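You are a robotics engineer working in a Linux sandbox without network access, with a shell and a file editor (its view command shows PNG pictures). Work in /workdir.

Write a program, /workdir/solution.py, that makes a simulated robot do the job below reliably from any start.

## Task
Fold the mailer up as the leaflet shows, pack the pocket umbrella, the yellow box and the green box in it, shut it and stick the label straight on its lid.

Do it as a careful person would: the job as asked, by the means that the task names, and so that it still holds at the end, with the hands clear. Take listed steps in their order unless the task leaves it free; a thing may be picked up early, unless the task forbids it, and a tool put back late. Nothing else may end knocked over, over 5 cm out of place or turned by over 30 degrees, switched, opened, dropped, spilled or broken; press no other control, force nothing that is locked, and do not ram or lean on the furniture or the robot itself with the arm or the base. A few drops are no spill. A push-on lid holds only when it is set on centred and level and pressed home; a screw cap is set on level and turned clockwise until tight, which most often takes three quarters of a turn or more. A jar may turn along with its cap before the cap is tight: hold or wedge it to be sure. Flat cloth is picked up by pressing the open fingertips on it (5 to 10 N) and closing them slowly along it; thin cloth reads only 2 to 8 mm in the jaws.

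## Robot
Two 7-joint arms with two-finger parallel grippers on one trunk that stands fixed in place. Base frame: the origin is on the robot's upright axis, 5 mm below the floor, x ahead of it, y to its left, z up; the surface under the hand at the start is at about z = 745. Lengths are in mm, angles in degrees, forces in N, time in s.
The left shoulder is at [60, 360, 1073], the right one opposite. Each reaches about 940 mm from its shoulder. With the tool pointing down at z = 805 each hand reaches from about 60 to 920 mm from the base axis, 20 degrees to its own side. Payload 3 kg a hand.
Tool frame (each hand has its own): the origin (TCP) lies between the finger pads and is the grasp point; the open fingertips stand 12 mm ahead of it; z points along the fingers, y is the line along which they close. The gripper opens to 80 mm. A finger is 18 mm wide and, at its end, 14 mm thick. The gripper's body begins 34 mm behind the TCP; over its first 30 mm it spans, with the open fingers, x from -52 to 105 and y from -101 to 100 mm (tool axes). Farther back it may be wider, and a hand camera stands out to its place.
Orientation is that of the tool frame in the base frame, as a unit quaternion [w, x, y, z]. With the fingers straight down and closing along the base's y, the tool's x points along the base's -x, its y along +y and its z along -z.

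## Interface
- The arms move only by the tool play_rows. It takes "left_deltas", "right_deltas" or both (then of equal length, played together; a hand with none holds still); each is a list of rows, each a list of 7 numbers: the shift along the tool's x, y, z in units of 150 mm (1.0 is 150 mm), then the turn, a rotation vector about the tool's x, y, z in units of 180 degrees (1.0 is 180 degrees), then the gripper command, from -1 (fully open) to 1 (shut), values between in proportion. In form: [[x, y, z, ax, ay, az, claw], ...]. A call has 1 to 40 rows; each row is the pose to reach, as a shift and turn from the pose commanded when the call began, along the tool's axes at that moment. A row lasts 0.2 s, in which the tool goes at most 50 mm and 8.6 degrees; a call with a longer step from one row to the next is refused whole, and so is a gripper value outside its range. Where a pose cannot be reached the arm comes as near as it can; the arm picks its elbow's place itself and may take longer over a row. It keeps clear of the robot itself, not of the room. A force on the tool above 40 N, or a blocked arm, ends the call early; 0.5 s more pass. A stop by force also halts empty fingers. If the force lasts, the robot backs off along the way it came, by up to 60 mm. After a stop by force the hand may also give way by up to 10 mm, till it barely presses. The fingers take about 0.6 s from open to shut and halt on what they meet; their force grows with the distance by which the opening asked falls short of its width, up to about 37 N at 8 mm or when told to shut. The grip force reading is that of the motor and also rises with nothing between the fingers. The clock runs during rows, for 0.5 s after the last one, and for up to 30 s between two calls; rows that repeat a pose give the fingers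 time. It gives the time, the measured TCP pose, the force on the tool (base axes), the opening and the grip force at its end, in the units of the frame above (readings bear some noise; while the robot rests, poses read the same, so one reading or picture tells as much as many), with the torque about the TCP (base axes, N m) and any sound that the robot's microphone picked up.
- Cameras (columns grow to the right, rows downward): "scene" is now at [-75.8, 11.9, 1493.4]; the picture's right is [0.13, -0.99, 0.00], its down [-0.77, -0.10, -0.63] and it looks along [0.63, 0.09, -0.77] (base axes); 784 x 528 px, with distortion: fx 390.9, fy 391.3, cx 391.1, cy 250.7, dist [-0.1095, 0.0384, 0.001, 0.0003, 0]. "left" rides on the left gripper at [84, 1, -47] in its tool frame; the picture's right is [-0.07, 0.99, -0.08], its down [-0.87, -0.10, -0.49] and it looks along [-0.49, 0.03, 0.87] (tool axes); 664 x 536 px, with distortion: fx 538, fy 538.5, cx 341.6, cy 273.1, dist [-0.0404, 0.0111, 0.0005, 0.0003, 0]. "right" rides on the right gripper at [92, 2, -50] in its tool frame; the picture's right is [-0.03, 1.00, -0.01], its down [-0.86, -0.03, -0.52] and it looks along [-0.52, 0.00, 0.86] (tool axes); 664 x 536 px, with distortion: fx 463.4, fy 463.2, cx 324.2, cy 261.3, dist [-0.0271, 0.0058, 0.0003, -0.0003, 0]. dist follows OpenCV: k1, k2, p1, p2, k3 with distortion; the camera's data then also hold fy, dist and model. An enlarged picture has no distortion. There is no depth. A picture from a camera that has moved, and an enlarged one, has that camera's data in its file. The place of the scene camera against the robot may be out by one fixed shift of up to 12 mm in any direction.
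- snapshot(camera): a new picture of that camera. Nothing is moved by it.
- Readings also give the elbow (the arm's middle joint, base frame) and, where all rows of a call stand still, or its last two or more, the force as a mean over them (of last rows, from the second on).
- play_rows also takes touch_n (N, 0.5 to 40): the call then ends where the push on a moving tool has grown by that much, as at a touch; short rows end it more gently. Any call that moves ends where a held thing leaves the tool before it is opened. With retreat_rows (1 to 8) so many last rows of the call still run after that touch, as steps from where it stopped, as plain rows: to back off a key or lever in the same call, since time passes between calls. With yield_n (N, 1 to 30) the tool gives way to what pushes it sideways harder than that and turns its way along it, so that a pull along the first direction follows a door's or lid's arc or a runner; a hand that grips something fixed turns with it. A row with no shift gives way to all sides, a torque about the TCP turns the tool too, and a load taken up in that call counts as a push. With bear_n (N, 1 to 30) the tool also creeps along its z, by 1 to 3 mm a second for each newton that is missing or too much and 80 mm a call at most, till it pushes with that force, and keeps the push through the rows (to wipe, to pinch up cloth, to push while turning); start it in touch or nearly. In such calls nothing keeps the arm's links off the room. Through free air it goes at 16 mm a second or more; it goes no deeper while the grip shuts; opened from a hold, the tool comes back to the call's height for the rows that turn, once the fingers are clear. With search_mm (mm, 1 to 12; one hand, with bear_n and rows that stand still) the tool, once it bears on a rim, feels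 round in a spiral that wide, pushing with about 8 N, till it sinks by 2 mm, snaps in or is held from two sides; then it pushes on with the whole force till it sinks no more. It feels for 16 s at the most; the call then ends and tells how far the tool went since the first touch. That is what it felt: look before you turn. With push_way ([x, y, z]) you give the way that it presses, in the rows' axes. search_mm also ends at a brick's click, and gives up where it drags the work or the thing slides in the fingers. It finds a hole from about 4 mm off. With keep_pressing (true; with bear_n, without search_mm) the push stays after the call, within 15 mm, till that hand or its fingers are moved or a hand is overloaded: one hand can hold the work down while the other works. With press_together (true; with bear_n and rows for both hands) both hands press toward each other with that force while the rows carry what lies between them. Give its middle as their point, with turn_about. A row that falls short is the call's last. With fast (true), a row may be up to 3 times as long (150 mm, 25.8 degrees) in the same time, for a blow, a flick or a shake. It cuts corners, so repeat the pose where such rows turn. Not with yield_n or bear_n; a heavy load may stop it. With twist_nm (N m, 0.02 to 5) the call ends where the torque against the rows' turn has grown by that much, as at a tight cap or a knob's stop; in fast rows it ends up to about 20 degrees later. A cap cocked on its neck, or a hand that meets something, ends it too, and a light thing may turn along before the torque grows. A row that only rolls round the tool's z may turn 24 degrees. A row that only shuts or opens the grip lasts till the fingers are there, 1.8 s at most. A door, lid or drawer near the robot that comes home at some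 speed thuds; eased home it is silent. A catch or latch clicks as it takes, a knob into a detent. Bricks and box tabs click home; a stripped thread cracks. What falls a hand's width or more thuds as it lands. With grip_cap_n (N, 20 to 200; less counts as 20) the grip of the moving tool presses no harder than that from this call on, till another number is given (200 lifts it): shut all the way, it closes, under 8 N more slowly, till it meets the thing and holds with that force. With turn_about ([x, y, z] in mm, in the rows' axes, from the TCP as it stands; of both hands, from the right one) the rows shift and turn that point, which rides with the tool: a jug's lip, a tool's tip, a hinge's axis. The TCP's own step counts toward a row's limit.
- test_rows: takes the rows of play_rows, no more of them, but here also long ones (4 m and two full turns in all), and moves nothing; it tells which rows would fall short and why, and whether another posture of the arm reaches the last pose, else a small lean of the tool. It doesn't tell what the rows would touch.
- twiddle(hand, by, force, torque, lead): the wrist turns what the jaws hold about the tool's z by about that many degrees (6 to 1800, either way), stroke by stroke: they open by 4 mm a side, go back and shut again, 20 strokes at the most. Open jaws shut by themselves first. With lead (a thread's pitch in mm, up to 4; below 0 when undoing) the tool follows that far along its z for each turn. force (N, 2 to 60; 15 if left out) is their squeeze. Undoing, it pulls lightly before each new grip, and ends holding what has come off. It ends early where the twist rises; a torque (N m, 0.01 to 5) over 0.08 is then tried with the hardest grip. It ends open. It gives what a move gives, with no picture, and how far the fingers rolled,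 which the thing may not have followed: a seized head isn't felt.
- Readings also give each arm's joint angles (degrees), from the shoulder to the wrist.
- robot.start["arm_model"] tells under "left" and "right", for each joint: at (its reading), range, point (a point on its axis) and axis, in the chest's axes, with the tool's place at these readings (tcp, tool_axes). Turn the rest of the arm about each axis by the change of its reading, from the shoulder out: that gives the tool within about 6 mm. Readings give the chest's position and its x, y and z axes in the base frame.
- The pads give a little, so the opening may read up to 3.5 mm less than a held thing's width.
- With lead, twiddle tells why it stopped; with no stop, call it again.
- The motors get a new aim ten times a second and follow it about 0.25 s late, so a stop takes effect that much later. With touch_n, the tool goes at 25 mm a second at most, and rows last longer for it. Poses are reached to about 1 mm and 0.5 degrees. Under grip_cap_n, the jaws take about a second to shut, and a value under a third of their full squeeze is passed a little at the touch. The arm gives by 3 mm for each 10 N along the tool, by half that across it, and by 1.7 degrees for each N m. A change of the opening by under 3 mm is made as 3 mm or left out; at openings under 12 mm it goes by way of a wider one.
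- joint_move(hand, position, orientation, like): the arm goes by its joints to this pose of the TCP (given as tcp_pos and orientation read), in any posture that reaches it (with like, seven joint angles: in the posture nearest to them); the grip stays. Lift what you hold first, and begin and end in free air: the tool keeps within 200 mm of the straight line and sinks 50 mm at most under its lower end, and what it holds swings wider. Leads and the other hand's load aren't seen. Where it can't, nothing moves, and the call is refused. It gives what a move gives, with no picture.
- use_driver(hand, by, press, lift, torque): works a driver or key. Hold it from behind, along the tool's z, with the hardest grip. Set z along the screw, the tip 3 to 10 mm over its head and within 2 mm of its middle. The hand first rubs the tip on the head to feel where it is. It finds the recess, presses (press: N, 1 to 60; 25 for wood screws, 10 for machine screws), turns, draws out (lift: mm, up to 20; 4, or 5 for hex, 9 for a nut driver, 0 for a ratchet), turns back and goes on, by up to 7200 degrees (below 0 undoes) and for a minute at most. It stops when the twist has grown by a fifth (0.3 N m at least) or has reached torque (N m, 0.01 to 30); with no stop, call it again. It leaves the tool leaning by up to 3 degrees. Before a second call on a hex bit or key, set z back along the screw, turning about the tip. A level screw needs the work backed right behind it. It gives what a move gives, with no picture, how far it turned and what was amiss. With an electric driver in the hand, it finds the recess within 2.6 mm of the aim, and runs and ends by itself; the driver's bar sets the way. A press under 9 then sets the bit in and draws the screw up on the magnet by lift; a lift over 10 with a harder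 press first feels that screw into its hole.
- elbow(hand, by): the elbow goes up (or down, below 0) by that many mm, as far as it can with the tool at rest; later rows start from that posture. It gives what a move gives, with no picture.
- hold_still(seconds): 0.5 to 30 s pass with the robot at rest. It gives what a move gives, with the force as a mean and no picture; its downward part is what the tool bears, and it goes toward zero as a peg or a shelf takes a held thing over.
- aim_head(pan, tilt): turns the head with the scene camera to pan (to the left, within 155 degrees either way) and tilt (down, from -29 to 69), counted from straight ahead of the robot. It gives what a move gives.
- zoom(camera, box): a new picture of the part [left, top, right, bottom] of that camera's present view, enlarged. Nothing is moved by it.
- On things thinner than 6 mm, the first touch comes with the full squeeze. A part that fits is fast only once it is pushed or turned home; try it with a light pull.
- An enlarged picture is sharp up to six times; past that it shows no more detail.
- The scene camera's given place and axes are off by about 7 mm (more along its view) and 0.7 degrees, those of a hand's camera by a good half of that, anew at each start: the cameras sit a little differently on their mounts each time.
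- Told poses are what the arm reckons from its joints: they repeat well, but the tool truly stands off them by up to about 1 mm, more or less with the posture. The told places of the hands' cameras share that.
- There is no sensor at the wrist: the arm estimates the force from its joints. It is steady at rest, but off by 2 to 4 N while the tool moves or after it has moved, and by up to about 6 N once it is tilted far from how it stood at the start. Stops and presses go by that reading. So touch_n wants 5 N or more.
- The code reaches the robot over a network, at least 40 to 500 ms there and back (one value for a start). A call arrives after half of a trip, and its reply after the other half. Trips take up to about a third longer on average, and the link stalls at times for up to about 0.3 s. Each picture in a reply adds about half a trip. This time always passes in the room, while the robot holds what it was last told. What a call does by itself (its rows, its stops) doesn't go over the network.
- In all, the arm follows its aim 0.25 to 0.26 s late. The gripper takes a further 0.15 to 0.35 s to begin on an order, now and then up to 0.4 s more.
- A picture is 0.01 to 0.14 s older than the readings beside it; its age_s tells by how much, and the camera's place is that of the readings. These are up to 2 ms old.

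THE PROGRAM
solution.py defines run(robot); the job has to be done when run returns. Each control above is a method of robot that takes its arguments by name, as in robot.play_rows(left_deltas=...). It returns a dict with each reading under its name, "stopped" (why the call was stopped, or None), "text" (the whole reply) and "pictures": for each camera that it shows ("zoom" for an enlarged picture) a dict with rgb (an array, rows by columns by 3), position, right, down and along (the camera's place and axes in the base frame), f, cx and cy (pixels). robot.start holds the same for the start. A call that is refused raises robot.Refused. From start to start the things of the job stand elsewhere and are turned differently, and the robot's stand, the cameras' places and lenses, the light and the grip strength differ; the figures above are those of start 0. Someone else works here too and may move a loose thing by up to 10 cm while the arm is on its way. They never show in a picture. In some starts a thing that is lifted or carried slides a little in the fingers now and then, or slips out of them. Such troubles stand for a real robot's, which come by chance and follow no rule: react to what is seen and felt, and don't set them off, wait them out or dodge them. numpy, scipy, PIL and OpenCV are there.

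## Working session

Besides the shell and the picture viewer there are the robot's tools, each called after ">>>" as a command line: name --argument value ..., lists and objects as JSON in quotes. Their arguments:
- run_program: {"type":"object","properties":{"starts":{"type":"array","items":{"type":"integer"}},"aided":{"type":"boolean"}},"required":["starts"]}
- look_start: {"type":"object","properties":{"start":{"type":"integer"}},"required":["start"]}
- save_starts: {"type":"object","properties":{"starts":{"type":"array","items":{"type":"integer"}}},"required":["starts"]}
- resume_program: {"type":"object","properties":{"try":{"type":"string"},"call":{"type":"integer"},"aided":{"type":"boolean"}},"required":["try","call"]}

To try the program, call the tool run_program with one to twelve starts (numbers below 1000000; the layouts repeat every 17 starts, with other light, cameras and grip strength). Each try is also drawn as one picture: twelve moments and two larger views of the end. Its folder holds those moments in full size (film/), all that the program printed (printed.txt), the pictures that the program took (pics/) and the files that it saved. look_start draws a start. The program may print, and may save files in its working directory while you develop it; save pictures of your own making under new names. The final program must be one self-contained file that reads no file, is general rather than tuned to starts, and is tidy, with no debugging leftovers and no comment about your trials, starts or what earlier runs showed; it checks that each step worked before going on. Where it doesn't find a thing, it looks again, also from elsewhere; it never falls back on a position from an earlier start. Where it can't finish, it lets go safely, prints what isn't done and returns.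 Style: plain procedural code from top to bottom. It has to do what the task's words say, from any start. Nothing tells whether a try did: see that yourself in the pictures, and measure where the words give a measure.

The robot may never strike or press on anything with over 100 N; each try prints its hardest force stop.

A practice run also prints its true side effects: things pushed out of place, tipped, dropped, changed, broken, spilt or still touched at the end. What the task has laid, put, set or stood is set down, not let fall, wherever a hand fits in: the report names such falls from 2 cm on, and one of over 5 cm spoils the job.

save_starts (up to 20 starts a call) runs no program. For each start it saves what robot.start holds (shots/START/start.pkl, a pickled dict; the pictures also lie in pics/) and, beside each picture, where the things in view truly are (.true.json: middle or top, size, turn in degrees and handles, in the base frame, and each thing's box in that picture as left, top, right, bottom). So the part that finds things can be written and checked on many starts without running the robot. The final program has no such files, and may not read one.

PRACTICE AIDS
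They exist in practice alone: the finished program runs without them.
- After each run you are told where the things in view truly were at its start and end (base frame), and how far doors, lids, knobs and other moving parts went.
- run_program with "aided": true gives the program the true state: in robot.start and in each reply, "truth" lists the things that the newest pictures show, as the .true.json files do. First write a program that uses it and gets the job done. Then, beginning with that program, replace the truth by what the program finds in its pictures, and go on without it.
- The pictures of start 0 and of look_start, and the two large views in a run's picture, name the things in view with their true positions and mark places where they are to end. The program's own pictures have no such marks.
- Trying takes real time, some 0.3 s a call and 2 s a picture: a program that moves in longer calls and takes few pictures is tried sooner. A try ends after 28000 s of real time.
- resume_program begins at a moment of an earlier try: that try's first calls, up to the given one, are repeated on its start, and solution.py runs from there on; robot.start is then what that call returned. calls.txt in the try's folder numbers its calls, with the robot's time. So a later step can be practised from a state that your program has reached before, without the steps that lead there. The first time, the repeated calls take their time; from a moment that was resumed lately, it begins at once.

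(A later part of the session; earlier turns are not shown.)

```bash
cd /workdir && cat src/10_core.py src/50_fold.py
```

```text
import re
from itertools import product

import cv2
import numpy as np
from numpy.linalg import inv, norm
from scipy.ndimage import gaussian_filter1d
from scipy.optimize import least_squares
from scipy.spatial.transform import Rotation

X, Y, Z = np.eye(3)
HANDS = ("left", "right")
SIDE = {"left": -1, "right": 1}
OTHER = {"left": "right", "right": "left"}
SHOULDER = {"left": np.array([60, 360, 1073]), "right": np.array([60, -360, 1073])}

state = {}


class Trouble(Exception):
    """A step did not work."""


# ---------------------------------------------------------------- poses

def sin(degrees):
    return np.sin(np.radians(degrees))


def cos(degrees):
    return np.cos(np.radians(degrees))


def wrap(degrees, period=360):
    return (degrees + period / 2) % period - period / 2


def unit(vector):
    return np.asarray(vector, float) / norm(vector)


def heading(vector):
    return np.degrees(np.arctan2(vector[1], vector[0]))


def rot(axis, degrees):
    return Rotation.from_rotvec(unit(axis) * np.radians(degrees)).as_matrix()


def axes(z, x):
    """The rotation with this z axis and the x axis nearest to x."""
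    z = unit(z)
    x = unit(x - z * np.dot(x, z))
    return np.column_stack([x, np.cross(z, x), z])


def pose(position, rotation=np.eye(3)):
    result = np.eye(4)
    result[:3, :3], result[:3, 3] = rotation, position
    return result


def about(point, axis, degrees):
    """The motion that turns about a line."""
    turn = rot(axis, degrees)
    return pose(point - turn @ point, turn)


def carry(frame, points):
    return np.asarray(points, float) @ frame[:3, :3].T + frame[:3, 3]


def up(frame, height):
    return pose([0, 0, height]) @ frame


def back(frame, distance):
    """A tool pose drawn back along its fingers."""
    return frame @ pose([0, 0, -distance])


def tip(rotation, place, y=0, x=0, z=12):
    """The tool pose that puts the tool's point (x, y, z) at a place."""
    return pose(place - rotation @ [x, y, z], rotation)


def between(first, second, part):
    turn = Rotation.from_matrix(first[:3, :3].T @ second[:3, :3]).as_rotvec()
    return pose(first[:3, 3] * (1 - part) + second[:3, 3] * part,
                first[:3, :3] @ Rotation.from_rotvec(turn * part).as_matrix())


def gap(first, second):
    """Distance and angle between two poses."""
    turn = Rotation.from_matrix(first[:3, :3].T @ second[:3, :3])
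    return np.array([norm(first[:3, 3] - second[:3, 3]), np.degrees(turn.magnitude())])


# ---------------------------------------------------------------- moving the arms

def reading(hand, name):
    return np.array(state["readings"][f"{hand}_{name}"], float)


def measured(hand):
    w, x, y, z = reading(hand, "orientation")
    return pose(reading(hand, "tcp_pos"), Rotation.from_quat([x, y, z, w]).as_matrix())


def aim(hand):
    """The pose that the hand was last told."""
    return state["aim"][hand]


def begin(robot):
    state.update(robot=robot, clicks=0, readings=robot.hold_still(seconds=0.5), table=pose(745 * Z), things={},
                 folded=False, mount={camera: np.eye(4) for camera in ("scene", *HANDS)})
    state["aim"] = {hand: measured(hand) for hand in HANDS}
    state["opening"] = {hand: float(reading(hand, "grip_width")) for hand in HANDS}


def spread_rows(paths, step, turn):
    """Cuts the hands' waypoints into rows of (pose, opening) that keep in step."""
    rows = {hand: [(aim(hand), state["opening"][hand])] for hand in paths}
    for index in range(max(map(len, paths.values()))):
        legs = {}
        for hand, path in paths.items():
            goal = path[min(index, len(path) - 1)]
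            legs[hand] = rows[hand][-1] + (goal if isinstance(goal, tuple) else (goal, rows[hand][-1][1]))
        count = int(max(max(gap(leg[0], leg[2]) / [step, turn]) for leg in legs.values()) * 0.999) + 1
        for hand, (start, was, goal, opening) in legs.items():
            rows[hand] += [(between(start, goal, part), was + (opening - was) * part)
                           for part in np.arange(1, count + 1) / count]
    return {hand: found[1:] + found[-1:] for hand, found in rows.items()}


def go(paths, step=30, turn=6, **options):
    """Moves hands through waypoints: poses or (pose, opening). Returns why it stopped, or None."""
    rows = spread_rows({hand: path if isinstance(path, list) else [path] for hand, path in paths.items()}, step, turn)
    while any(rows.values()):
        deltas = {}
        for hand in rows:
            moves = [(inv(aim(hand)) @ goal, opening) for goal, opening in rows[hand][:40]]
            deltas[hand + "_deltas"] = [
                np.r_[move[:3, 3] / 150, Rotation.from_matrix(move[:3, :3]).as_rotvec() / np.pi,
                      np.clip(1 - opening / 40, -1, 1)].tolist() for move, opening in moves]
        reply = state["readings"] = state["robot"].play_rows(**deltas, **options)
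        state["clicks"] += reply["text"].count("click")
        stop_row = re.search(r"row (\d+)", reply["stopped"] or "")
        played = int(stop_row[1]) if stop_row else 40
        for hand in rows:
            state["aim"][hand], state["opening"][hand] = rows[hand][:played][-1]
            rows[hand] = rows[hand][played:]
        if reply["stopped"]:
            state["aim"] = {hand: measured(hand) for hand in HANDS}
            # Card that slides out from between open fingers ends a call as well, and does no harm.
            if "held thing left" not in reply["stopped"] or not all(state["opening"][hand] for hand in rows):
                return reply["stopped"]
            rows = spread_rows(rows, step, turn)
        elif "out of reach" in reply["text"]:
            short = [hand for hand in rows if any(gap(aim(hand), measured(hand)) > [6, 4])]
            state["aim"].update({hand: measured(hand) for hand in short})
            if short:
                return "out of reach"
    return None


def jaws(hand, opening, **options):
    go({hand: (aim(hand), opening)}, **options)
    return float(reading(hand, "grip_width"))


def twist(hand, tool):
    """How far a hand is turned about its fingers from the middle of its range."""
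    return wrap(heading(tool[:3, 0]) - heading(tool[:3, 3] - SHOULDER[hand]) - 180 - 45 * SIDE[hand])


def swing(hand, goal, swivel=0):
    """Takes the arm by its joints to a pose, with its elbow up and its forearm turned by about a swivel."""
    like = [SIDE[hand] * heading(goal[:3, 3] - SHOULDER[hand]), 0, 0, 140, swivel, 40, -45 - swivel - SIDE[hand] * twist(hand, goal)]
    x, y, z, w = Rotation.from_matrix(goal[:3, :3]).as_quat().tolist()
    state["readings"] = state["robot"].joint_move(
        hand=hand, position=goal[:3, 3].tolist(), orientation=[w, x, y, z], like=[float(angle) for angle in like])
    state["aim"][hand] = measured(hand)


def raise_elbow(hand):
    state["readings"] = state["robot"].elbow(hand=hand, by=150)


def bear(hand, force):
    """Presses straight down with this force."""
    for attempt in range(4):
        error = reading(hand, "wrist_force") - [0, 0, force]
        if attempt and max(abs(error)) < 3:
            break
        go({hand: pose(np.clip(error * [0.25, 0.25, 0.3], -6, 6)) @ aim(hand)}, step=2)


def settle(hand):
    """A free hand stands where it was told to."""
    state["aim"][hand] = measured(hand)


def move(hand, path, step=30, turn=6, **options):
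    stopped = go({hand: path}, step, turn, **options)
    if stopped:
        raise Trouble(f"the {hand} arm stopped: {stopped}")


def both(paths, step=20, turn=6):
    stopped = go(paths, step, turn)
    if stopped:
        raise Trouble(f"the arms stopped: {stopped}")


def glide(hand, path, step=40):
    """Moves through free air."""
    move(hand, path, step, 8)
    goal = aim(hand)
    if any(gap(goal, measured(hand)) > [2, 1]):
        state["readings"] = state["robot"].hold_still(seconds=0.5)
        settle(hand)
        move(hand, goal)


def leaning(camera, along_x=0, along_y=0):
    """Fingers down, the hand camera toward a heading, the wrist leant toward x and y."""
    lean = np.hypot(along_x, along_y)
    upright = axes(-Z, [cos(camera), sin(camera), 0])
    return rot([-along_y, along_x, 0], lean) @ upright if lean else upright


def wrist(tool):
    return back(tool, 207)[:3, 3]


def above(hand, tool, height):
    """A pose higher up; close to the shoulder it leans outward, to stay in reach."""
    outward = (wrist(tool) - SHOULDER[hand]) * [1, 1, 0]
    lean = np.clip((380 - norm(outward)) / 3.5, 0, min(30, height / 3))
    return pose(tool[:3, 3] + height * Z, rot(np.cross(Z, outward), lean) @ tool[:3, :3])


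# ---------------------------------------------------------------- folding the tray

def at(hand, u, v, w, camera=270, out=0, rear=0):
    """A tool pose on the hand's own side of the mailer, given as for the right side."""
    side = SIDE[hand]
    return state["box"] @ pose([side * u, v, w], leaning(270 + side * (camera - 270), side * out, rear))


def ready(hand, camera):
    """Brings a hand beside the mailer, its arm in a known posture."""
    swing(hand, at(hand, 250, -30, 160, camera))


def stroke(hand, keys):
    """Waypoints from rows of u, v, w, camera, out, rear, opening."""
    return [(at(hand, *key[:6]), key[6]) for key in keys]


def rolled(angle):
    """The bottom panel turned up about the back crease."""
    return about([0, HALF_DEPTH, 1.5], -X, angle)


def on_front_wall(front, roll=0):
    """The right hand's first pinch on the front wall, in the mailer's frame."""
    return rolled(roll) @ about([0, -HALF_DEPTH, 1.5], -X, front) @ pose([75, -HALF_DEPTH - 44, 1.5], axes(Y, X))


def under_edge(roll, steep, depth, opening):
    """The right hand's lower finger as a ramp, reaching by a depth under the blank's front edge."""
    edge = carry(rolled(roll), [75, -119, 0])
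    return state["box"] @ tip(rot(-X, steep) @ axes(Y, X), edge, opening / 2, 0, 12 - depth), opening


def raise_walls():
    """Lifts the blank by its front edge and rolls it over the back crease, then turns the front wall up."""
    box = state["box"]
    under = [under_edge(*key) for key in [(0, 74, 14, 80), (2, 70, 15, 80), (5, 62, 16, 80), (10, 53, 18, 80), (15, 53, 18, 60)]
             + [(roll, min(36 + roll, 60), 18, 40) for roll in range(20, 56, 5)]]
    before = pose(-11 * box[:3, 1]) @ under[0][0]
    holding = [box @ tip(leaning(270, 0, 22), [-45, 102, w], 0, -8) for w in (120, 20, -2)]
    swing("right", up(before, 90), -90)
    glide("left", [(holding[0], 80), holding[1]])
    move("left", holding[2], 4)
    bear("left", 14)
    glide("right", (up(before, 25), 80))
    move("right", [before] + under[:4], 5, 3)
    see('ramp', box)
    move("right", under[4:], 10)
    move("right", (box @ on_front_wall(0, 60), 10), 6)
    pinch("right", "front wall")
    move("right", [box @ on_front_wall(0, angle) for angle in (65, 70, 75)], 15)
    glide("left", [back(aim("left"), 50), at("left", 230, 120, 130, 270, 15, 20), at("left", 300, 60, 150, 240, 25)])
    near = box @ pose([0, -np.clip(box[0, 3] - 430, 0, 130), 3])
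    move("right", [near @ pose((angle - 125) / 5 * Y) @ on_front_wall(0, angle) for angle in range(80, 126, 5)], 15)
    move("right", [between(box, near, max(0, angle - 55) / 70) @ on_front_wall(max(0, 55 - angle), angle)
                   for angle in range(120, -1, -5)], 20)
    move("right", [box @ on_front_wall(angle) for angle in range(60, 91, 5)])


def pinch(hand, panel):
    if not 1 < jaws(hand, 0, grip_cap_n=200) < 6:
        raise Trouble(f"the {panel} is not in the {hand} hand")


def slide_to(hand, place):
    """Draws the mailer over the table by the wall that the hand holds."""
    grasp = inv(state["box"]) @ aim(hand)
    move(hand, [between(state["box"], place, part) @ grasp for part in (0.25, 0.5, 0.75, 1)], 15, 3)
    state["box"] = place
    raise_elbow(hand)


BACK_EAR = [(150, 66, 26, 180, 42, 5, 80), (153, 56, 28, 180, 42, 5, 64), (154, 30, 41, 183, 39, 1, 59),
            (141, 14, 48, 187, 37, -4, 55), (119, 9, 52, 190, 34, -8, 50), (108, 23, 52, 218, 30, -7, 36),
            (91, 44, 48, 245, 25, -6, 22), (77, 58, 42, 265, 22, -5, 14)]
FRONT_EAR = [(140, -128, 0), (146, -94, 0), (137, -71, 0), (113, -57, 5), (91, -57, 12), (77, -64, 16), (67, -75, 18)]


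def fold_ears(hand):
    sweep = stroke(hand, BACK_EAR)
    ready(hand, 220)
    glide(hand, [(at(hand, 215, 66, 110, 180, 42, 5), 80), at(hand, 180, 66, 50, 180, 42, 5)])
    move(hand, sweep[:1], 12)
    move(hand, sweep[1:5], 10)
    move(hand, sweep[5:], 10)
    glide(hand, stroke(hand, [(88, 30, 75, 265, 24, -5, 14), (120, 0, 115, 280, 22, 0, 14), (140, -128, 100, 350, 5, 0, 60)]))
    move(hand, [at(hand, u, v, 44, 350, lean) for u, v, lean in FRONT_EAR], 12)
    glide(hand, [at(hand, 80, -62, 100, 350, 20), at(hand, 150, -62, 130, 330, 8)])


def tilt_up(holder, edge):
    """The holder's motion that tips the mailer up about the edge on which its own side rests."""
    side = SIDE[holder]
    return state["box"] @ about([side * edge, 0, 0], side * Y, np.degrees(48 / (edge + 225))) @ inv(state["box"])


def outer_finger(hand, u, w, lean, opening):
    """The waypoint that puts the front edge of the outer finger's pad at (u, w)."""
    half = opening / 2
    return at(hand, u - half * cos(lean) + 12 * sin(lean), -15, w + half * sin(lean) + 12 * cos(lean), 270, lean), opening


def inner_finger(hand, u, w, lean, opening, thickness=0):
    """The waypoint that puts a front edge of the inner finger at (u, w)."""
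    span = opening + thickness
    return outer_finger(hand, u + span * cos(lean), w - span * sin(lean), lean, opening)


def on_door(angle, radius):
    return HALF_WIDTH + radius * cos(angle) + 1.5 * sin(angle), 1.5 + radius * sin(angle) - 1.5 * cos(angle)


def crease_door(hand, edge):
    holder = OTHER[hand]
    level = aim(holder)
    ready(hand, 270)
    glide(hand, [outer_finger(hand, 255, 90, 45, 80), outer_finger(hand, 250, 60, 45, 80)])
    move(hand, outer_finger(hand, 250, 20, 45, 80), 10)
    move(holder, tilt_up(holder, edge) @ level, 10, 2)
    move(hand, outer_finger(hand, 208, 20, 45, 80), 10)
    move(holder, level, 10, 2)
    move(hand, [outer_finger(hand, *on_door(angle, 104), 45, 80) for angle in range(15, 81, 8)], 12)
    glide(hand, [outer_finger(hand, *on_door(angle, radius), 45, 80) for angle, radius in ((60, 104), (40, 104), (15, 150))])


def take_front_wall(hand, lean):
    grasp = at(hand, 75, -HALF_DEPTH - 1.5, 45.5 + lean / 6, 360, lean, -2)
    ready(hand, 360)
    glide(hand, [(back(grasp, 80), 24), back(grasp, 40)])
    move(hand, grasp, 12)
    pinch(hand, "front wall")


def leave_front_wall(hand):
    go({hand: measured(hand)})
    jaws(hand, 24)
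    glide(hand, [back(aim(hand), 70), at(hand, 230, -50, 140, 330, 20)])


def hold_ears(hand):
    """Drags the back ear forward with the palm till it lies on both ears, which keeps the two walls up."""
    press = [back(at(hand, u, v, w, 375, -0.26 * lean, 0.97 * lean), -34) for u, v, w, lean in
             ((124, -2, 77, 0), (124, -2, 65, 1.5), (124, -19, 61.5, 1.5), (124, -30, 58, 1.5),
              (123, -40, 55, 1.7), (122, -52, 53.5, 1.8), (122, -60, 53.5, 1.8), (121, -60, 49.5, 2.5))]
    ready(hand, 360)
    glide(hand, [(up(press[0], 70), 0), press[0]], 15)
    move(hand, press, 4)
    see('straddle', state["box"])


def on_top(angle, radius):
    return HALF_WIDTH - radius * sin(angle) + 1.5 * cos(angle), 1.5 + WALL + radius * cos(angle) + 1.5 * sin(angle)


def roll_side(hand):
    """Raises the outer wall and rolls the inner wall over the ears, between the open fingers."""
    box = state["box"]
    ready(hand, 270)
    glide(hand, [inner_finger(hand, 230, w, 30, 16, 12) for w in (130, 65)])
    move(hand, [inner_finger(hand, 230, 32, 30, 16, 12)]
         + [inner_finger(hand, *on_door(angle, np.interp(angle, [40, 80], [112, 82])), np.clip(angle, 30, 45), min(angle, 46), 12)
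            for angle in (16, *range(30, 91, 10))], 10)
    move(hand, [inner_finger(hand, *on_top(angle, 25), 45, 46, 12) for angle in (15, 30, 45)]
         + [inner_finger(hand, *on_top(angle, 18), 45, 46) for angle in (60, 72)], 4)
    see('roll', box)
    move(hand, [inner_finger(hand, 71, 68, 40, 46), inner_finger(hand, 60, 52, 25, 52), inner_finger(hand, 60, 34, 10, 48),
                inner_finger(hand, 68, 22, -3, 40)], 5, 3)
    see('roll', box)
    move(hand, [inner_finger(hand, 80, 23, 1, 27), inner_finger(hand, 85, 23, 2, 27)], 3, 2)
    see('roll', box)


def lock_side(hand):
    """Squeezes the rolled wall, and presses it down with the palm, till its tabs click."""
    clicks = state["clicks"]
    for attempt in range(2):
        jaws(hand, 0, grip_cap_n=20)
        see('shut', state["box"])
        for lean in (5, -3, 6, -4, 7, -4):
            if reading(hand, "grip_width") < 11:
                break
            go({hand: at(hand, 99.5, -15, 33, 270, lean)}, 2, 2)
            see('rock', state["box"])
        go({hand: [at(hand, 99.5, -15, 30), at(hand, 99.5, -15, 19)]}, 2, 2)
        see('lock', state["box"])
        go({hand: at(hand, 99.5, -15, 28)}, 3)
        jaws(hand, 14)
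        go({hand: at(hand, 99.5, -15, 17)}, 2)
        see('lock', state["box"])
        go({hand: at(hand, 99.5, -15, 30)}, 5)
        if state["clicks"] > clicks:
            break
    else:
        raise Trouble("the tabs did not click")
    jaws(hand, 30)
    glide(hand, [at(hand, 99, -15, 100), at(hand, 200, -30, 150, 290, 20)])


def hand_over(hand, lean):
    take_front_wall(hand, lean)
    leave_front_wall(OTHER[hand])


def fold_all_ears():
    slide_to("right", state["places"]["folding"])
    see('slid', state["box"])
    fold_ears("left")
    hand_over("left", 32)
    fold_ears("right")
    see('ears', state["box"])


def fold_right_side():
    crease_door("right", 225)
    keep('door', [look_at(carry(state["box"], [0, 30, 80]), 260)])
    hand_over("right", 6)
    hold_ears("left")
    leave_front_wall("right")
    keep('upright', [look_at(carry(state["box"], [0, 30, 80]), 260)])
    roll_side("right")
    lock_side("right")
    glide("left", [up(aim("left"), 70), at("left", 200, -40, 140, 290, 20)])


def fold_left_side():
    take_front_wall("right", 40)
    crease_door("left", HALF_WIDTH)
    keep('door', [look_at(carry(state["box"], [0, 30, 80]), 260)])
    roll_side("left")
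    lock_side("left")
    slide_to("right", state["places"]["packing"])
    leave_front_wall("right")
    state["folded"] = True
```

```bash
cd /workdir && cat src/20_camera.py src/22_mailer.py src/24_things.py
```

```text
# ---------------------------------------------------------------- pictures

def view_of(picture, camera):
    """A picture with its camera's pose, corrected as far as the camera is calibrated."""
    told = pose(picture["position"], axes(picture["along"], np.array(picture["right"], float)))
    distortion = picture.get("dist")
    return {"camera": camera, "told": told, "pose": told @ state["mount"][camera],
            "focal": np.array([picture["f"], picture.get("fy") or picture["f"]]),
            "centre": np.array([picture["cx"], picture["cy"]]),
            "distortion": np.zeros(5) if distortion is None else np.array(distortion, float),
            "tone": np.log(picture["rgb"].astype(np.float32) + 6)}


def look(camera):
    return view_of(state["robot"].snapshot(camera=camera)["pictures"][camera], camera)


def look_at(place, radius):
    """An enlarged picture of the scene camera."""
    whole = dict(state["scene"], pose=state["scene"]["told"] @ state["mount"]["scene"])
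    size = np.array(whole["tone"].shape[1::-1])
    half = np.minimum(whole["focal"] * radius / carry(inv(whole["pose"]), place)[2] * [1.2, 1], size / 2 - 1)
    middle = np.clip(project(whole, place), half, size - 1 - half)
    box = [int(edge) for edge in np.r_[middle - half, middle + half]]
    return view_of(state["robot"].zoom(camera="scene", box=box)["pictures"]["zoom"], "scene")


def project(view, points):
    local = carry(inv(view["pose"]), points)
    x, y = np.moveaxis(np.clip(local[..., :2] / np.maximum(local[..., 2:], 1), -2, 2), -1, 0)
    k1, k2, p1, p2, k3 = view["distortion"]
    square = np.minimum(x * x + y * y, 2.5)
    radial = 1 + square * (k1 + square * (k2 + square * k3))
    bent = [x * radial + 2 * p1 * x * y + p2 * (square + 2 * x * x), y * radial + 2 * p2 * x * y + p1 * (square + 2 * y * y)]
    return np.stack(bent, -1) * view["focal"] + view["centre"]


def on_level(view, pixels, height):
    """Where the pixels' rays meet a level plane."""
    flat = (np.reshape(pixels, (-1, 1, 2)) - view["centre"]) / view["focal"]
    flat = cv2.undistortPoints(flat, np.eye(3), view["distortion"])[:, 0]
    rays = np.c_[flat, np.ones(len(flat))] @ view["pose"][:3, :3].T
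    eye = view["pose"][:3, 3]
    return eye + rays * (height - eye[2]) / np.minimum(rays[:, 2:], -0.01)


def in_picture(view, pixels, border=2):
    return np.all((pixels >= border) & (pixels < np.array(view["tone"].shape[1::-1]) - 1 - border), -1)


def sample(view, image, points):
    """The image's values at a grid of points in space, and whether the picture holds them."""
    pixels = project(view, points).astype(np.float32)
    return cv2.remap(image, pixels, None, cv2.INTER_LINEAR, borderMode=cv2.BORDER_REPLICATE), in_picture(view, pixels)


def blurred(image, width):
    return cv2.GaussianBlur(image, (0, 0), width)


def warmth(view):
    """High on cardboard, low on the table, whatever the light."""
    return blurred(view["tone"] @ np.float32([0.7, 0.3, -1]), 0.8)


def brightness(view):
    return blurred(view["tone"].mean(2), 0.6)


def flat_pose(x, y, z, turn):
    return pose([x, y, z], rot(Z, turn))


def flat_numbers(frame):
    return np.r_[frame[:3, 3], heading(frame[:3, 0])]


def nudge(numbers):
    """A small motion: a shift and a rotation vector in degrees."""
    return pose(numbers[:3], Rotation.from_rotvec(np.radians(numbers[3:])).as_matrix())


def along_outline(corners, spacing, margin=0):
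    """Points on an anticlockwise outline, and its outward normals there."""
    corners = np.c_[corners, np.zeros(len(corners))]
    points, normals = [], []
    for first, second in zip(corners, np.roll(corners, -1, 0)):
        length = norm(second - first)
        count = int(round((length - 2 * margin) / spacing))
        for index in range(count):
            points.append(first + unit(second - first) * (length / 2 + spacing * (index - (count - 1) / 2)))
            normals.append(np.cross(unit(second - first), Z))
    return np.array(points), np.array(normals)


def find_edges(view, image, points, normals, reach):
    """Where the image falls most steeply along each normal: the pixels, and the size of each fall."""
    scale = np.median(norm(project(view, points + normals) - project(view, points), axis=1))
    count = int(2 * reach * scale) + 6
    offsets = np.arange(-count, count + 1) / (2 * scale)
    lines = points[:, None] + offsets[:, None] * normals[:, None]
    aside = np.cross(normals, unit(view["pose"][:3, 3] - points.mean(0)))[:, None] / scale
    values = np.mean([sample(view, image, lines + step * aside)[0] for step in (-2, -1, 0, 1, 2)], 0)
    falls = -gaussian_filter1d(values, 2, axis=1, order=1)[:, 4:-4] * 7
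    rows, best = np.arange(len(points)), falls[:, 1:-1].argmax(1) + 1
    before, peak, after = (falls[rows, best + step] for step in (-1, 0, 1))
    shift = np.clip((after - before) / np.maximum(4 * peak - 2 * before - 2 * after, 1e-9), -1, 1)
    pixels = project(view, points + normals * (offsets[best + 4] + shift / (2 * scale))[:, None])
    return pixels, peak * (peak > np.maximum(before, after)) * in_picture(view, pixels, 4)


def misfit(view, points, normals, pixels):
    """How far the pixels lie beyond the points along their normals, in mm."""
    start = project(view, points)
    outward = project(view, points + normals) - start
    return np.sum((pixels - start) * outward, 1) / np.maximum(np.sum(outward ** 2, 1), 1e-6)


# ---------------------------------------------------------------- seeing the mailer
# The mailer's frame: u to the right, v toward the lid, w up, from the table under the bottom panel's middle.

CARD, HALF_DEPTH, HALF_WIDTH, WALL, LID, WING_HINGE = 3.0, 61.6, 103.3, 58.0, 119.4, 91.7
BLANK_MIDDLE = np.array([0, 45, 0])


def rectangle(left, right, near, far):
    return np.array([(left, near), (right, near), (right, far), (left, far)], float)


def list_panels():
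    """Each panel's parent, a point and the axis of its crease, and its outline in the flat blank."""
    flap = [(87.5, 239), (87.5, 269.5), (84.5, 280.5), (76.5, 288), (66, 291)]
    ear = [(100, 65), (157.7, 65), (157.7, 101.5), (133, 115.5), (100, 117.5)]
    wing = [(92, 123), (100, 123), (111, 128.5), (119, 136), (126.5, 146), (134.5, 159), (141, 172), (141, 215), (92, 233)]
    panels = {"bottom": ("table", (0, 0), X, rectangle(-HALF_WIDTH, HALF_WIDTH, -HALF_DEPTH, HALF_DEPTH)),
              "front wall": ("bottom", (0, -HALF_DEPTH), -X, rectangle(-100, 100, -119.8, -HALF_DEPTH)),
              "back wall": ("bottom", (0, HALF_DEPTH), X, rectangle(-100, 100, HALF_DEPTH, 119.6)),
              "lid": ("back wall", (0, 119.6), X, rectangle(-93, 93, 119.6, 239)),
              "flap": ("lid", (0, 239), X, np.array(flap + [(-u, v) for u, v in flap[::-1]]))}
    for hand, side in SIDE.items():
        for name, parent, crease, outline in (
                ("front ear", "front wall", 100, [(u, -v) for u, v in ear[::-1]]), ("back ear", "back wall", 100, ear),
                ("wing", "lid", WING_HINGE, wing), ("outer wall", "bottom", HALF_WIDTH, rectangle(HALF_WIDTH, 161.5, -63.3, 63.3)),
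                ("wall top", hand + " outer wall", 161.3, rectangle(161.3, 168, -59.5, 59.5)),
                ("inner wall", hand + " wall top", 168, [(168, -59.5), (224.5, -56.3), (224.5, 56.3), (168, 59.5)])):
            panels[f"{hand} {name}"] = parent, (side * crease, 0), -side * Y, (np.array(outline) * [side, 1])[::side]
    return panels


PANELS = list_panels()
TRAY = {name: 90 if name.startswith(HANDS) else 88 for name in PANELS if "wall" in name or "ear" in name}
SHUT = {**TRAY, "lid": 92, "flap": 90, "left wing": 90, "right wing": 90}
RIMS = {name: along_outline(panel[3], 5, 1.5) for name, panel in PANELS.items()}


def panel_frames(frame, folds):
    """The frames of the panels' middle planes."""
    frames = {"table": frame @ pose(CARD / 2 * Z)}
    for name, (parent, crease, axis, _) in PANELS.items():
        frames[name] = frames[parent] @ about([*crease, 0], axis, folds[name]) if name in folds else frames[parent]
    return frames


def rims(view, frames):
    """Points on all panels' edges, and the directions in which the camera sees past them."""
    points = np.vstack([carry(frames[name], rim[0]) for name, rim in RIMS.items()])
    normals = np.vstack([rim[1] @ frames[name][:3, :3].T for name, rim in RIMS.items()])
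    faces = np.vstack([np.tile(frames[name][:3, 2], (len(rim[0]), 1)) for name, rim in RIMS.items()])
    outward = np.cross(np.cross(faces, normals), points - view["pose"][:3, 3])
    outward *= (np.copysign(1, np.sum(outward * normals, 1)) / norm(outward, axis=1))[:, None]
    return points + faces * np.copysign(CARD / 2, np.sum(outward * faces, 1))[:, None], outward


def on_silhouette(view, frames):
    covered = np.zeros(view["tone"].shape[:2], np.uint8)
    for name, (*_, outline) in PANELS.items():
        corners = project(view, carry(frames[name], np.c_[outline, np.zeros(len(outline))]))
        cv2.fillPoly(covered, [np.round(corners).astype(np.int32)], 1)
    points, outward = rims(view, frames)
    hidden, seen = sample(view, covered, points + outward * [[[4]], [[7]]])
    return seen.all(0) & ~hidden.any(0)


def mailer_edges(view, frames, reach):
    """Which rim points show against the background, at which pixels, and how many should."""
    expected = np.flatnonzero(on_silhouette(view, frames))
    if len(expected) < 10:
        raise Trouble("the mailer is out of view")
    points, outward = rims(view, frames)
    pixels, falls = find_edges(view, warmth(view), points[expected], outward[expected], reach)
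    return expected[falls > 0.04], pixels[falls > 0.04], len(expected)


def rim_misfit(view, frames, edges):
    points, outward = rims(view, frames)
    return misfit(view, points[edges[0]], outward[edges[0]], edges[1])


def fit_mailer(views, frame, freedom, folds={}, loose=(), reaches=(14, 8, 4, 3)):
    """Fits the mailer's pose, within a freedom in mm and degrees, and its loose folds.

    Also gives the share of the silhouette that then fits."""
    def unpack(numbers):
        return frame @ nudge(numbers[:6] * freedom), {**folds, **{name: folds.get(name, 0) + 20 * change
                                                                  for name, change in zip(loose, numbers[6:])}}

    def errors(numbers):
        frames = panel_frames(*unpack(numbers))
        return np.concatenate([rim_misfit(view, frames, found) for view, found in zip(views, edges)])

    numbers = np.zeros(6 + len(loose))
    for reach in reaches:
        edges = [mailer_edges(view, panel_frames(*unpack(numbers)), reach) for view in views]
        numbers = least_squares(lambda trial: np.r_[errors(trial), trial], numbers, loss="cauchy", f_scale=reach / 4,
                                max_nfev=15).x
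    return *unpack(numbers), np.sum(abs(errors(numbers)) < 1.5) / sum(found[2] for found in edges)


def from_above(view, image, frame, xs, ys):
    return sample(view, image, carry(frame, np.stack(np.broadcast_arrays(xs[:, None], ys, 0), -1)))


def search_blank(view, height):
    """The flat blank's rough pose: where its outline agrees best with the picture's edges."""
    xs, ys = np.arange(100, 1100, 4.0), np.arange(-700, 700, 4.0)
    image, seen = from_above(view, warmth(view), pose(height * Z), xs, ys)
    slope = np.stack(np.gradient(blurred(image, 1.2)), -1) * seen[..., None]
    slope /= np.hypot(norm(slope, axis=2), 0.02)[..., None]
    found = []
    for turn in range(0, 360, 4):
        shape = np.zeros((135, 135), np.float32)
        for *_, outline in PANELS.values():
            cells = (outline - BLANK_MIDDLE[:2]) @ rot(Z, turn)[:2, :2].T / 4 + 67
            cv2.fillPoly(shape, [np.round(cells[:, ::-1]).astype(np.int32)], 1)
        _, score, _, (column, row) = cv2.minMaxLoc(cv2.matchTemplate(slope, np.stack(np.gradient(shape), -1), cv2.TM_CCORR))
        found.append((score, xs[row + 67], ys[column + 67], height, turn))
    return flat_pose(*max(found)[1:]) @ pose(-BLANK_MIDDLE)


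def fit_cameras(views, frame, height_doubt):
    """Fits the cameras' mounts and the flat blank's pose to several views of it."""
    edges = [mailer_edges(view, panel_frames(fit_mailer([view], frame, [15, 15, 15, 1, 1, 3], reaches=(25, 14, 8, 4))[0], {}), 3)
             for view in views]
    doubt = {"scene": [10, 10, 14, 0.7, 0.7, 0.7], "left": [4, 4, 4, 0.4, 0.4, 0.4], "right": [4, 4, 4, 0.4, 0.4, 0.4]}

    def unpack(numbers):
        mounts = {camera: nudge(part * doubt[camera]) for camera, part in zip(doubt, numbers[4:].reshape(3, 6))}
        return frame @ flat_pose(*numbers[:4] * [30, 30, height_doubt, 3]), mounts

    def errors(numbers):
        blank, mounts = unpack(numbers)
        return np.concatenate([rim_misfit(dict(view, pose=view["told"] @ mounts[view["camera"]]), panel_frames(blank, {}), found)
                               for view, found in zip(views, edges)] + [numbers / 4] * 64)

    frame, state["mount"] = unpack(least_squares(errors, np.zeros(22), loss="soft_l1", max_nfev=30).x)
    return frame


# ---------------------------------------------------------------- seeing the table and what stands on it

ITEMS = ("pocket umbrella", "yellow box", "green box")
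SIZES = {"pocket umbrella": (145, 43, 25), "yellow box": (62, 36, 22), "green box": (70, 37, 24), "label feeder": (119, 107, 73)}
LABEL = rectangle(-30, 30, -45, 45)
TABLE = rectangle(4, 590, -595, 595)


def find_table(view, near):
    """The table's frame: the middle of its front edge, x inward."""
    def falls(turn):
        image, seen = from_above(view, view["tone"][..., 2].copy(), flat_pose(*near, turn), xs, ys)
        return [np.clip(slope, -0.3, 0.3) * seen for slope in np.gradient(blurred(image, 0.7))]

    xs, ys = np.arange(-450, 300, 2.0), np.arange(-900, 900, 2.0)
    turn = max(np.arange(-20, 20, 0.5), key=lambda turn: falls(turn)[0][:, 200:700].sum(1).max())
    inward, leftward = falls(turn)
    front = inward[:, 200:700].sum(1).argmax()
    ends = np.mean(np.clip(blurred(leftward, 1.5), -0.03, 0.03)[front + 5:front + 220], 0)
    return flat_pose(*near, turn) @ pose([xs[front], ys[np.argmax(ends[:300] - ends[600:]) + 300], 0])


def region(view, frame, outline):
    """The part of a picture that shows a level outline."""
    mask = np.zeros(view["tone"].shape[:2], np.uint8)
    return cv2.fillPoly(mask, [np.round(project(view, carry(frame, along_outline(outline, 10)[0]))).astype(np.int32)], 1) > 0


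def table_top(view):
    return region(view, state["table"], TABLE)


def table_tint(view):
    """The colour that the bare table has in this camera."""
    tones = view["tone"][table_top(view)]
    tint = np.median(tones[tones[:, 2] > np.percentile(tones[:, 2], 40)], 0)
    return tint - tint.mean()


def colour_of(view, name):
    """How much each pixel looks like this thing; 1 is about half way from the table's colour to the thing's."""
    red, green, blue = np.moveaxis(blurred(view["tone"], 0.8) - state["tint"][view["camera"]], 2, 0)
    if name == "yellow box":
        return ((red + green) / 2 - blue) / 0.52
    if name == "green box":
        return (green - red) / 0.29 * (green > blue - 0.05)
    return (blue - red + 0.6 * (np.percentile(green[table_top(view)], 70) - green)) / 0.5


def patches(view, name, level):
    """The convex outlines, in pixels, of the patches on the table that have this thing's colour."""
    top = table_top(view)
    if not top.any():
        return []
    coloured = cv2.morphologyEx(((colour_of(view, name) > level) & top).astype(np.uint8), cv2.MORPH_OPEN, np.ones((3, 3)))
    joined = cv2.morphologyEx(coloured, cv2.MORPH_CLOSE, np.ones((5, 5)))
    return [cv2.convexHull(contour)[:, 0] for contour in cv2.findContours(joined, cv2.RETR_EXTERNAL, cv2.CHAIN_APPROX_SIMPLE)[0]]


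def blob_of(view, name, level, near):
    """The patch that has this thing's size as well, or None."""
    blobs = []
    for hull in patches(view, name, level):
        middle = on_level(view, hull.mean(0), state["table"][2, 3])[0]
        model = project(view, middle + solid(name, SIZES[name])).astype(np.float32)
        ratio = (cv2.contourArea(hull) + 1) / (cv2.contourArea(cv2.convexHull(model)) + 1)
        if 0.5 < ratio < 1.8 and in_picture(view, hull).all() and (near is None or norm(middle - near) < 150):
            blobs.append((abs(np.log(ratio)), hull))
    return min(blobs, key=lambda blob: blob[0])[1] if blobs else None


def lies_there(view, name):
    """Whether a close picture, which may hold only part of an item, shows it where it is thought to lie."""
    place, (length, width, height) = state["things"][name]
    inset = along_outline(rectangle(8 - length / 2, length / 2 - 8, 13 - width / 2, width / 2 - 13), 4)[0] + height * Z
    pixels = project(view, carry(place, inset))
    pixels = pixels[in_picture(view, pixels, 6)].tolist()
    return any(sum(cv2.pointPolygonTest(hull, pixel, False) > 0 for pixel in pixels) >= 0.9 * len(pixels)
               for hull in patches(view, name, 0.8))


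def solid(name, size):
    """Points whose convex hull is the thing."""
    section = [(-1, -1), (-1, 1), (1, -1), (1, 1)]
    if name == "pocket umbrella":
        section = [(y * across, z * high) for y, z in section for across, high in ((1, 0.3), (0.8, 0.8), (0.3, 1))]
    return np.array([(x, y, z + 1) for x in (-1, 1) for y, z in section]) * size / 2


def fit_solid(name, sights):
    """Fits a thing's place, turn and size to its outlines in some views."""
    size, height = np.array(SIZES[name]), state["table"][2, 3]
    ways = np.array([cos(np.arange(0, 360, 7.5)), sin(np.arange(0, 360, 7.5))])

    def errors(numbers):
        points = carry(flat_pose(*numbers[:2], height, numbers[2]), solid(name, numbers[3:]))
        return np.concatenate([((project(view, points) @ ways).max(0) - (hull @ ways).max(0) - 0.7)
                               * norm(points[0] - view["pose"][:3, 3]) / view["focal"][0] for view, hull in sights]
                              + [50 * (numbers[3:] / size - 1)])

    middle = on_level(sights[0][0], sights[0][1].mean(0), height + size[2] / 2)[0]
    return min((least_squares(errors, np.r_[middle[:2], turn, size], loss="soft_l1", max_nfev=20) for turn in range(0, 180, 45)),
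               key=lambda fit: fit.cost)


def fit_thing(views, name, near=None):
    """A thing's pose on the table and its size, from the views that show it whole, or None."""
    found = []
    for level in (1, 0.8, 1.25):
        sights = [(view, hull) for view in views for hull in [blob_of(view, name, level, near)] if hull is not None]
        if sights:
            fit = fit_solid(name, sights)
            found.append((max(np.std(fit.fun) / 3.5, *abs(fit.x[3:] / SIZES[name] - 1) / [0.25, 0.35, 0.45]), *fit.x))
            if min(found)[0] < 0.5:
                break
    state["debug"] = min(found) if found else None
    if not found or min(found)[0] > 1:
        return None
    _, x, y, turn, *size = min(found)
    return flat_pose(x, y, state["table"][2, 3], turn), np.array(size)


def contents(view):
    """The items that show in the tray's opening, each with how far to the right it lies."""
    rim = up(state["box"], WALL)
    opening, found = region(view, rim, rectangle(-93, 93, -58, 58)), {}
    card = np.percentile(colour_of(view, "yellow box")[opening], 70)
    for name, level, share in zip(ITEMS, (1.3, card + 0.65, 0.9), (0.12, 0.02, 0.02)):
        pixels = np.argwhere(opening & (colour_of(view, name) > level))[:, ::-1]
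        if len(pixels) > share * opening.sum():
            found[name] = carry(inv(rim), on_level(view, pixels.mean(0), rim[2, 3]))[0, 0]
    return found


def fit_label(views, frame, freedom):
    """Fits the label's pose to its edges against what it lies on. Also gives the share of them that fit."""
    def errors(numbers):
        trial = frame @ flat_pose(*numbers * freedom)
        return np.concatenate([misfit(view, carry(trial, points), normals @ trial[:3, :3].T, pixels)[falls > 0.15]
                               for view, (pixels, falls) in zip(views, edges)])

    points, normals = along_outline(LABEL, 3, 2)
    images = [cv2.morphologyEx(blurred(view["tone"][..., 2], 0.6), cv2.MORPH_CLOSE, np.ones((7, 7))) for view in views]
    numbers = np.zeros(4)
    for reach in (12, 6, 3):
        trial = frame @ flat_pose(*numbers * freedom)
        edges = [find_edges(view, image, carry(trial, points), normals @ trial[:3, :3].T, reach) for view, image in zip(views, images)]
        numbers = least_squares(lambda trial: np.r_[errors(trial), trial], numbers, loss="cauchy", f_scale=reach / 4).x
    return frame @ flat_pose(*numbers * freedom), np.sum(abs(errors(numbers)) < 1) / (len(points) * len(views))


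def label_on_feeder(views, feeder):
    """The label's pose: its free end, toward -y, stands out over the feeder's front."""
    tops = [feeder[0] @ flat_pose(0, 0, SIZES["label feeder"][2] + 1.5, turn) for turn in range(0, 360, 90)]
    top = max(tops, key=lambda top: from_above(views[0], brightness(views[0]), top, np.arange(-20, 21), np.arange(-45, -10))[0].mean())
    return fit_label(views, top @ pose(-43 * Y), [10, 10, len(views) - 1, 5])
```

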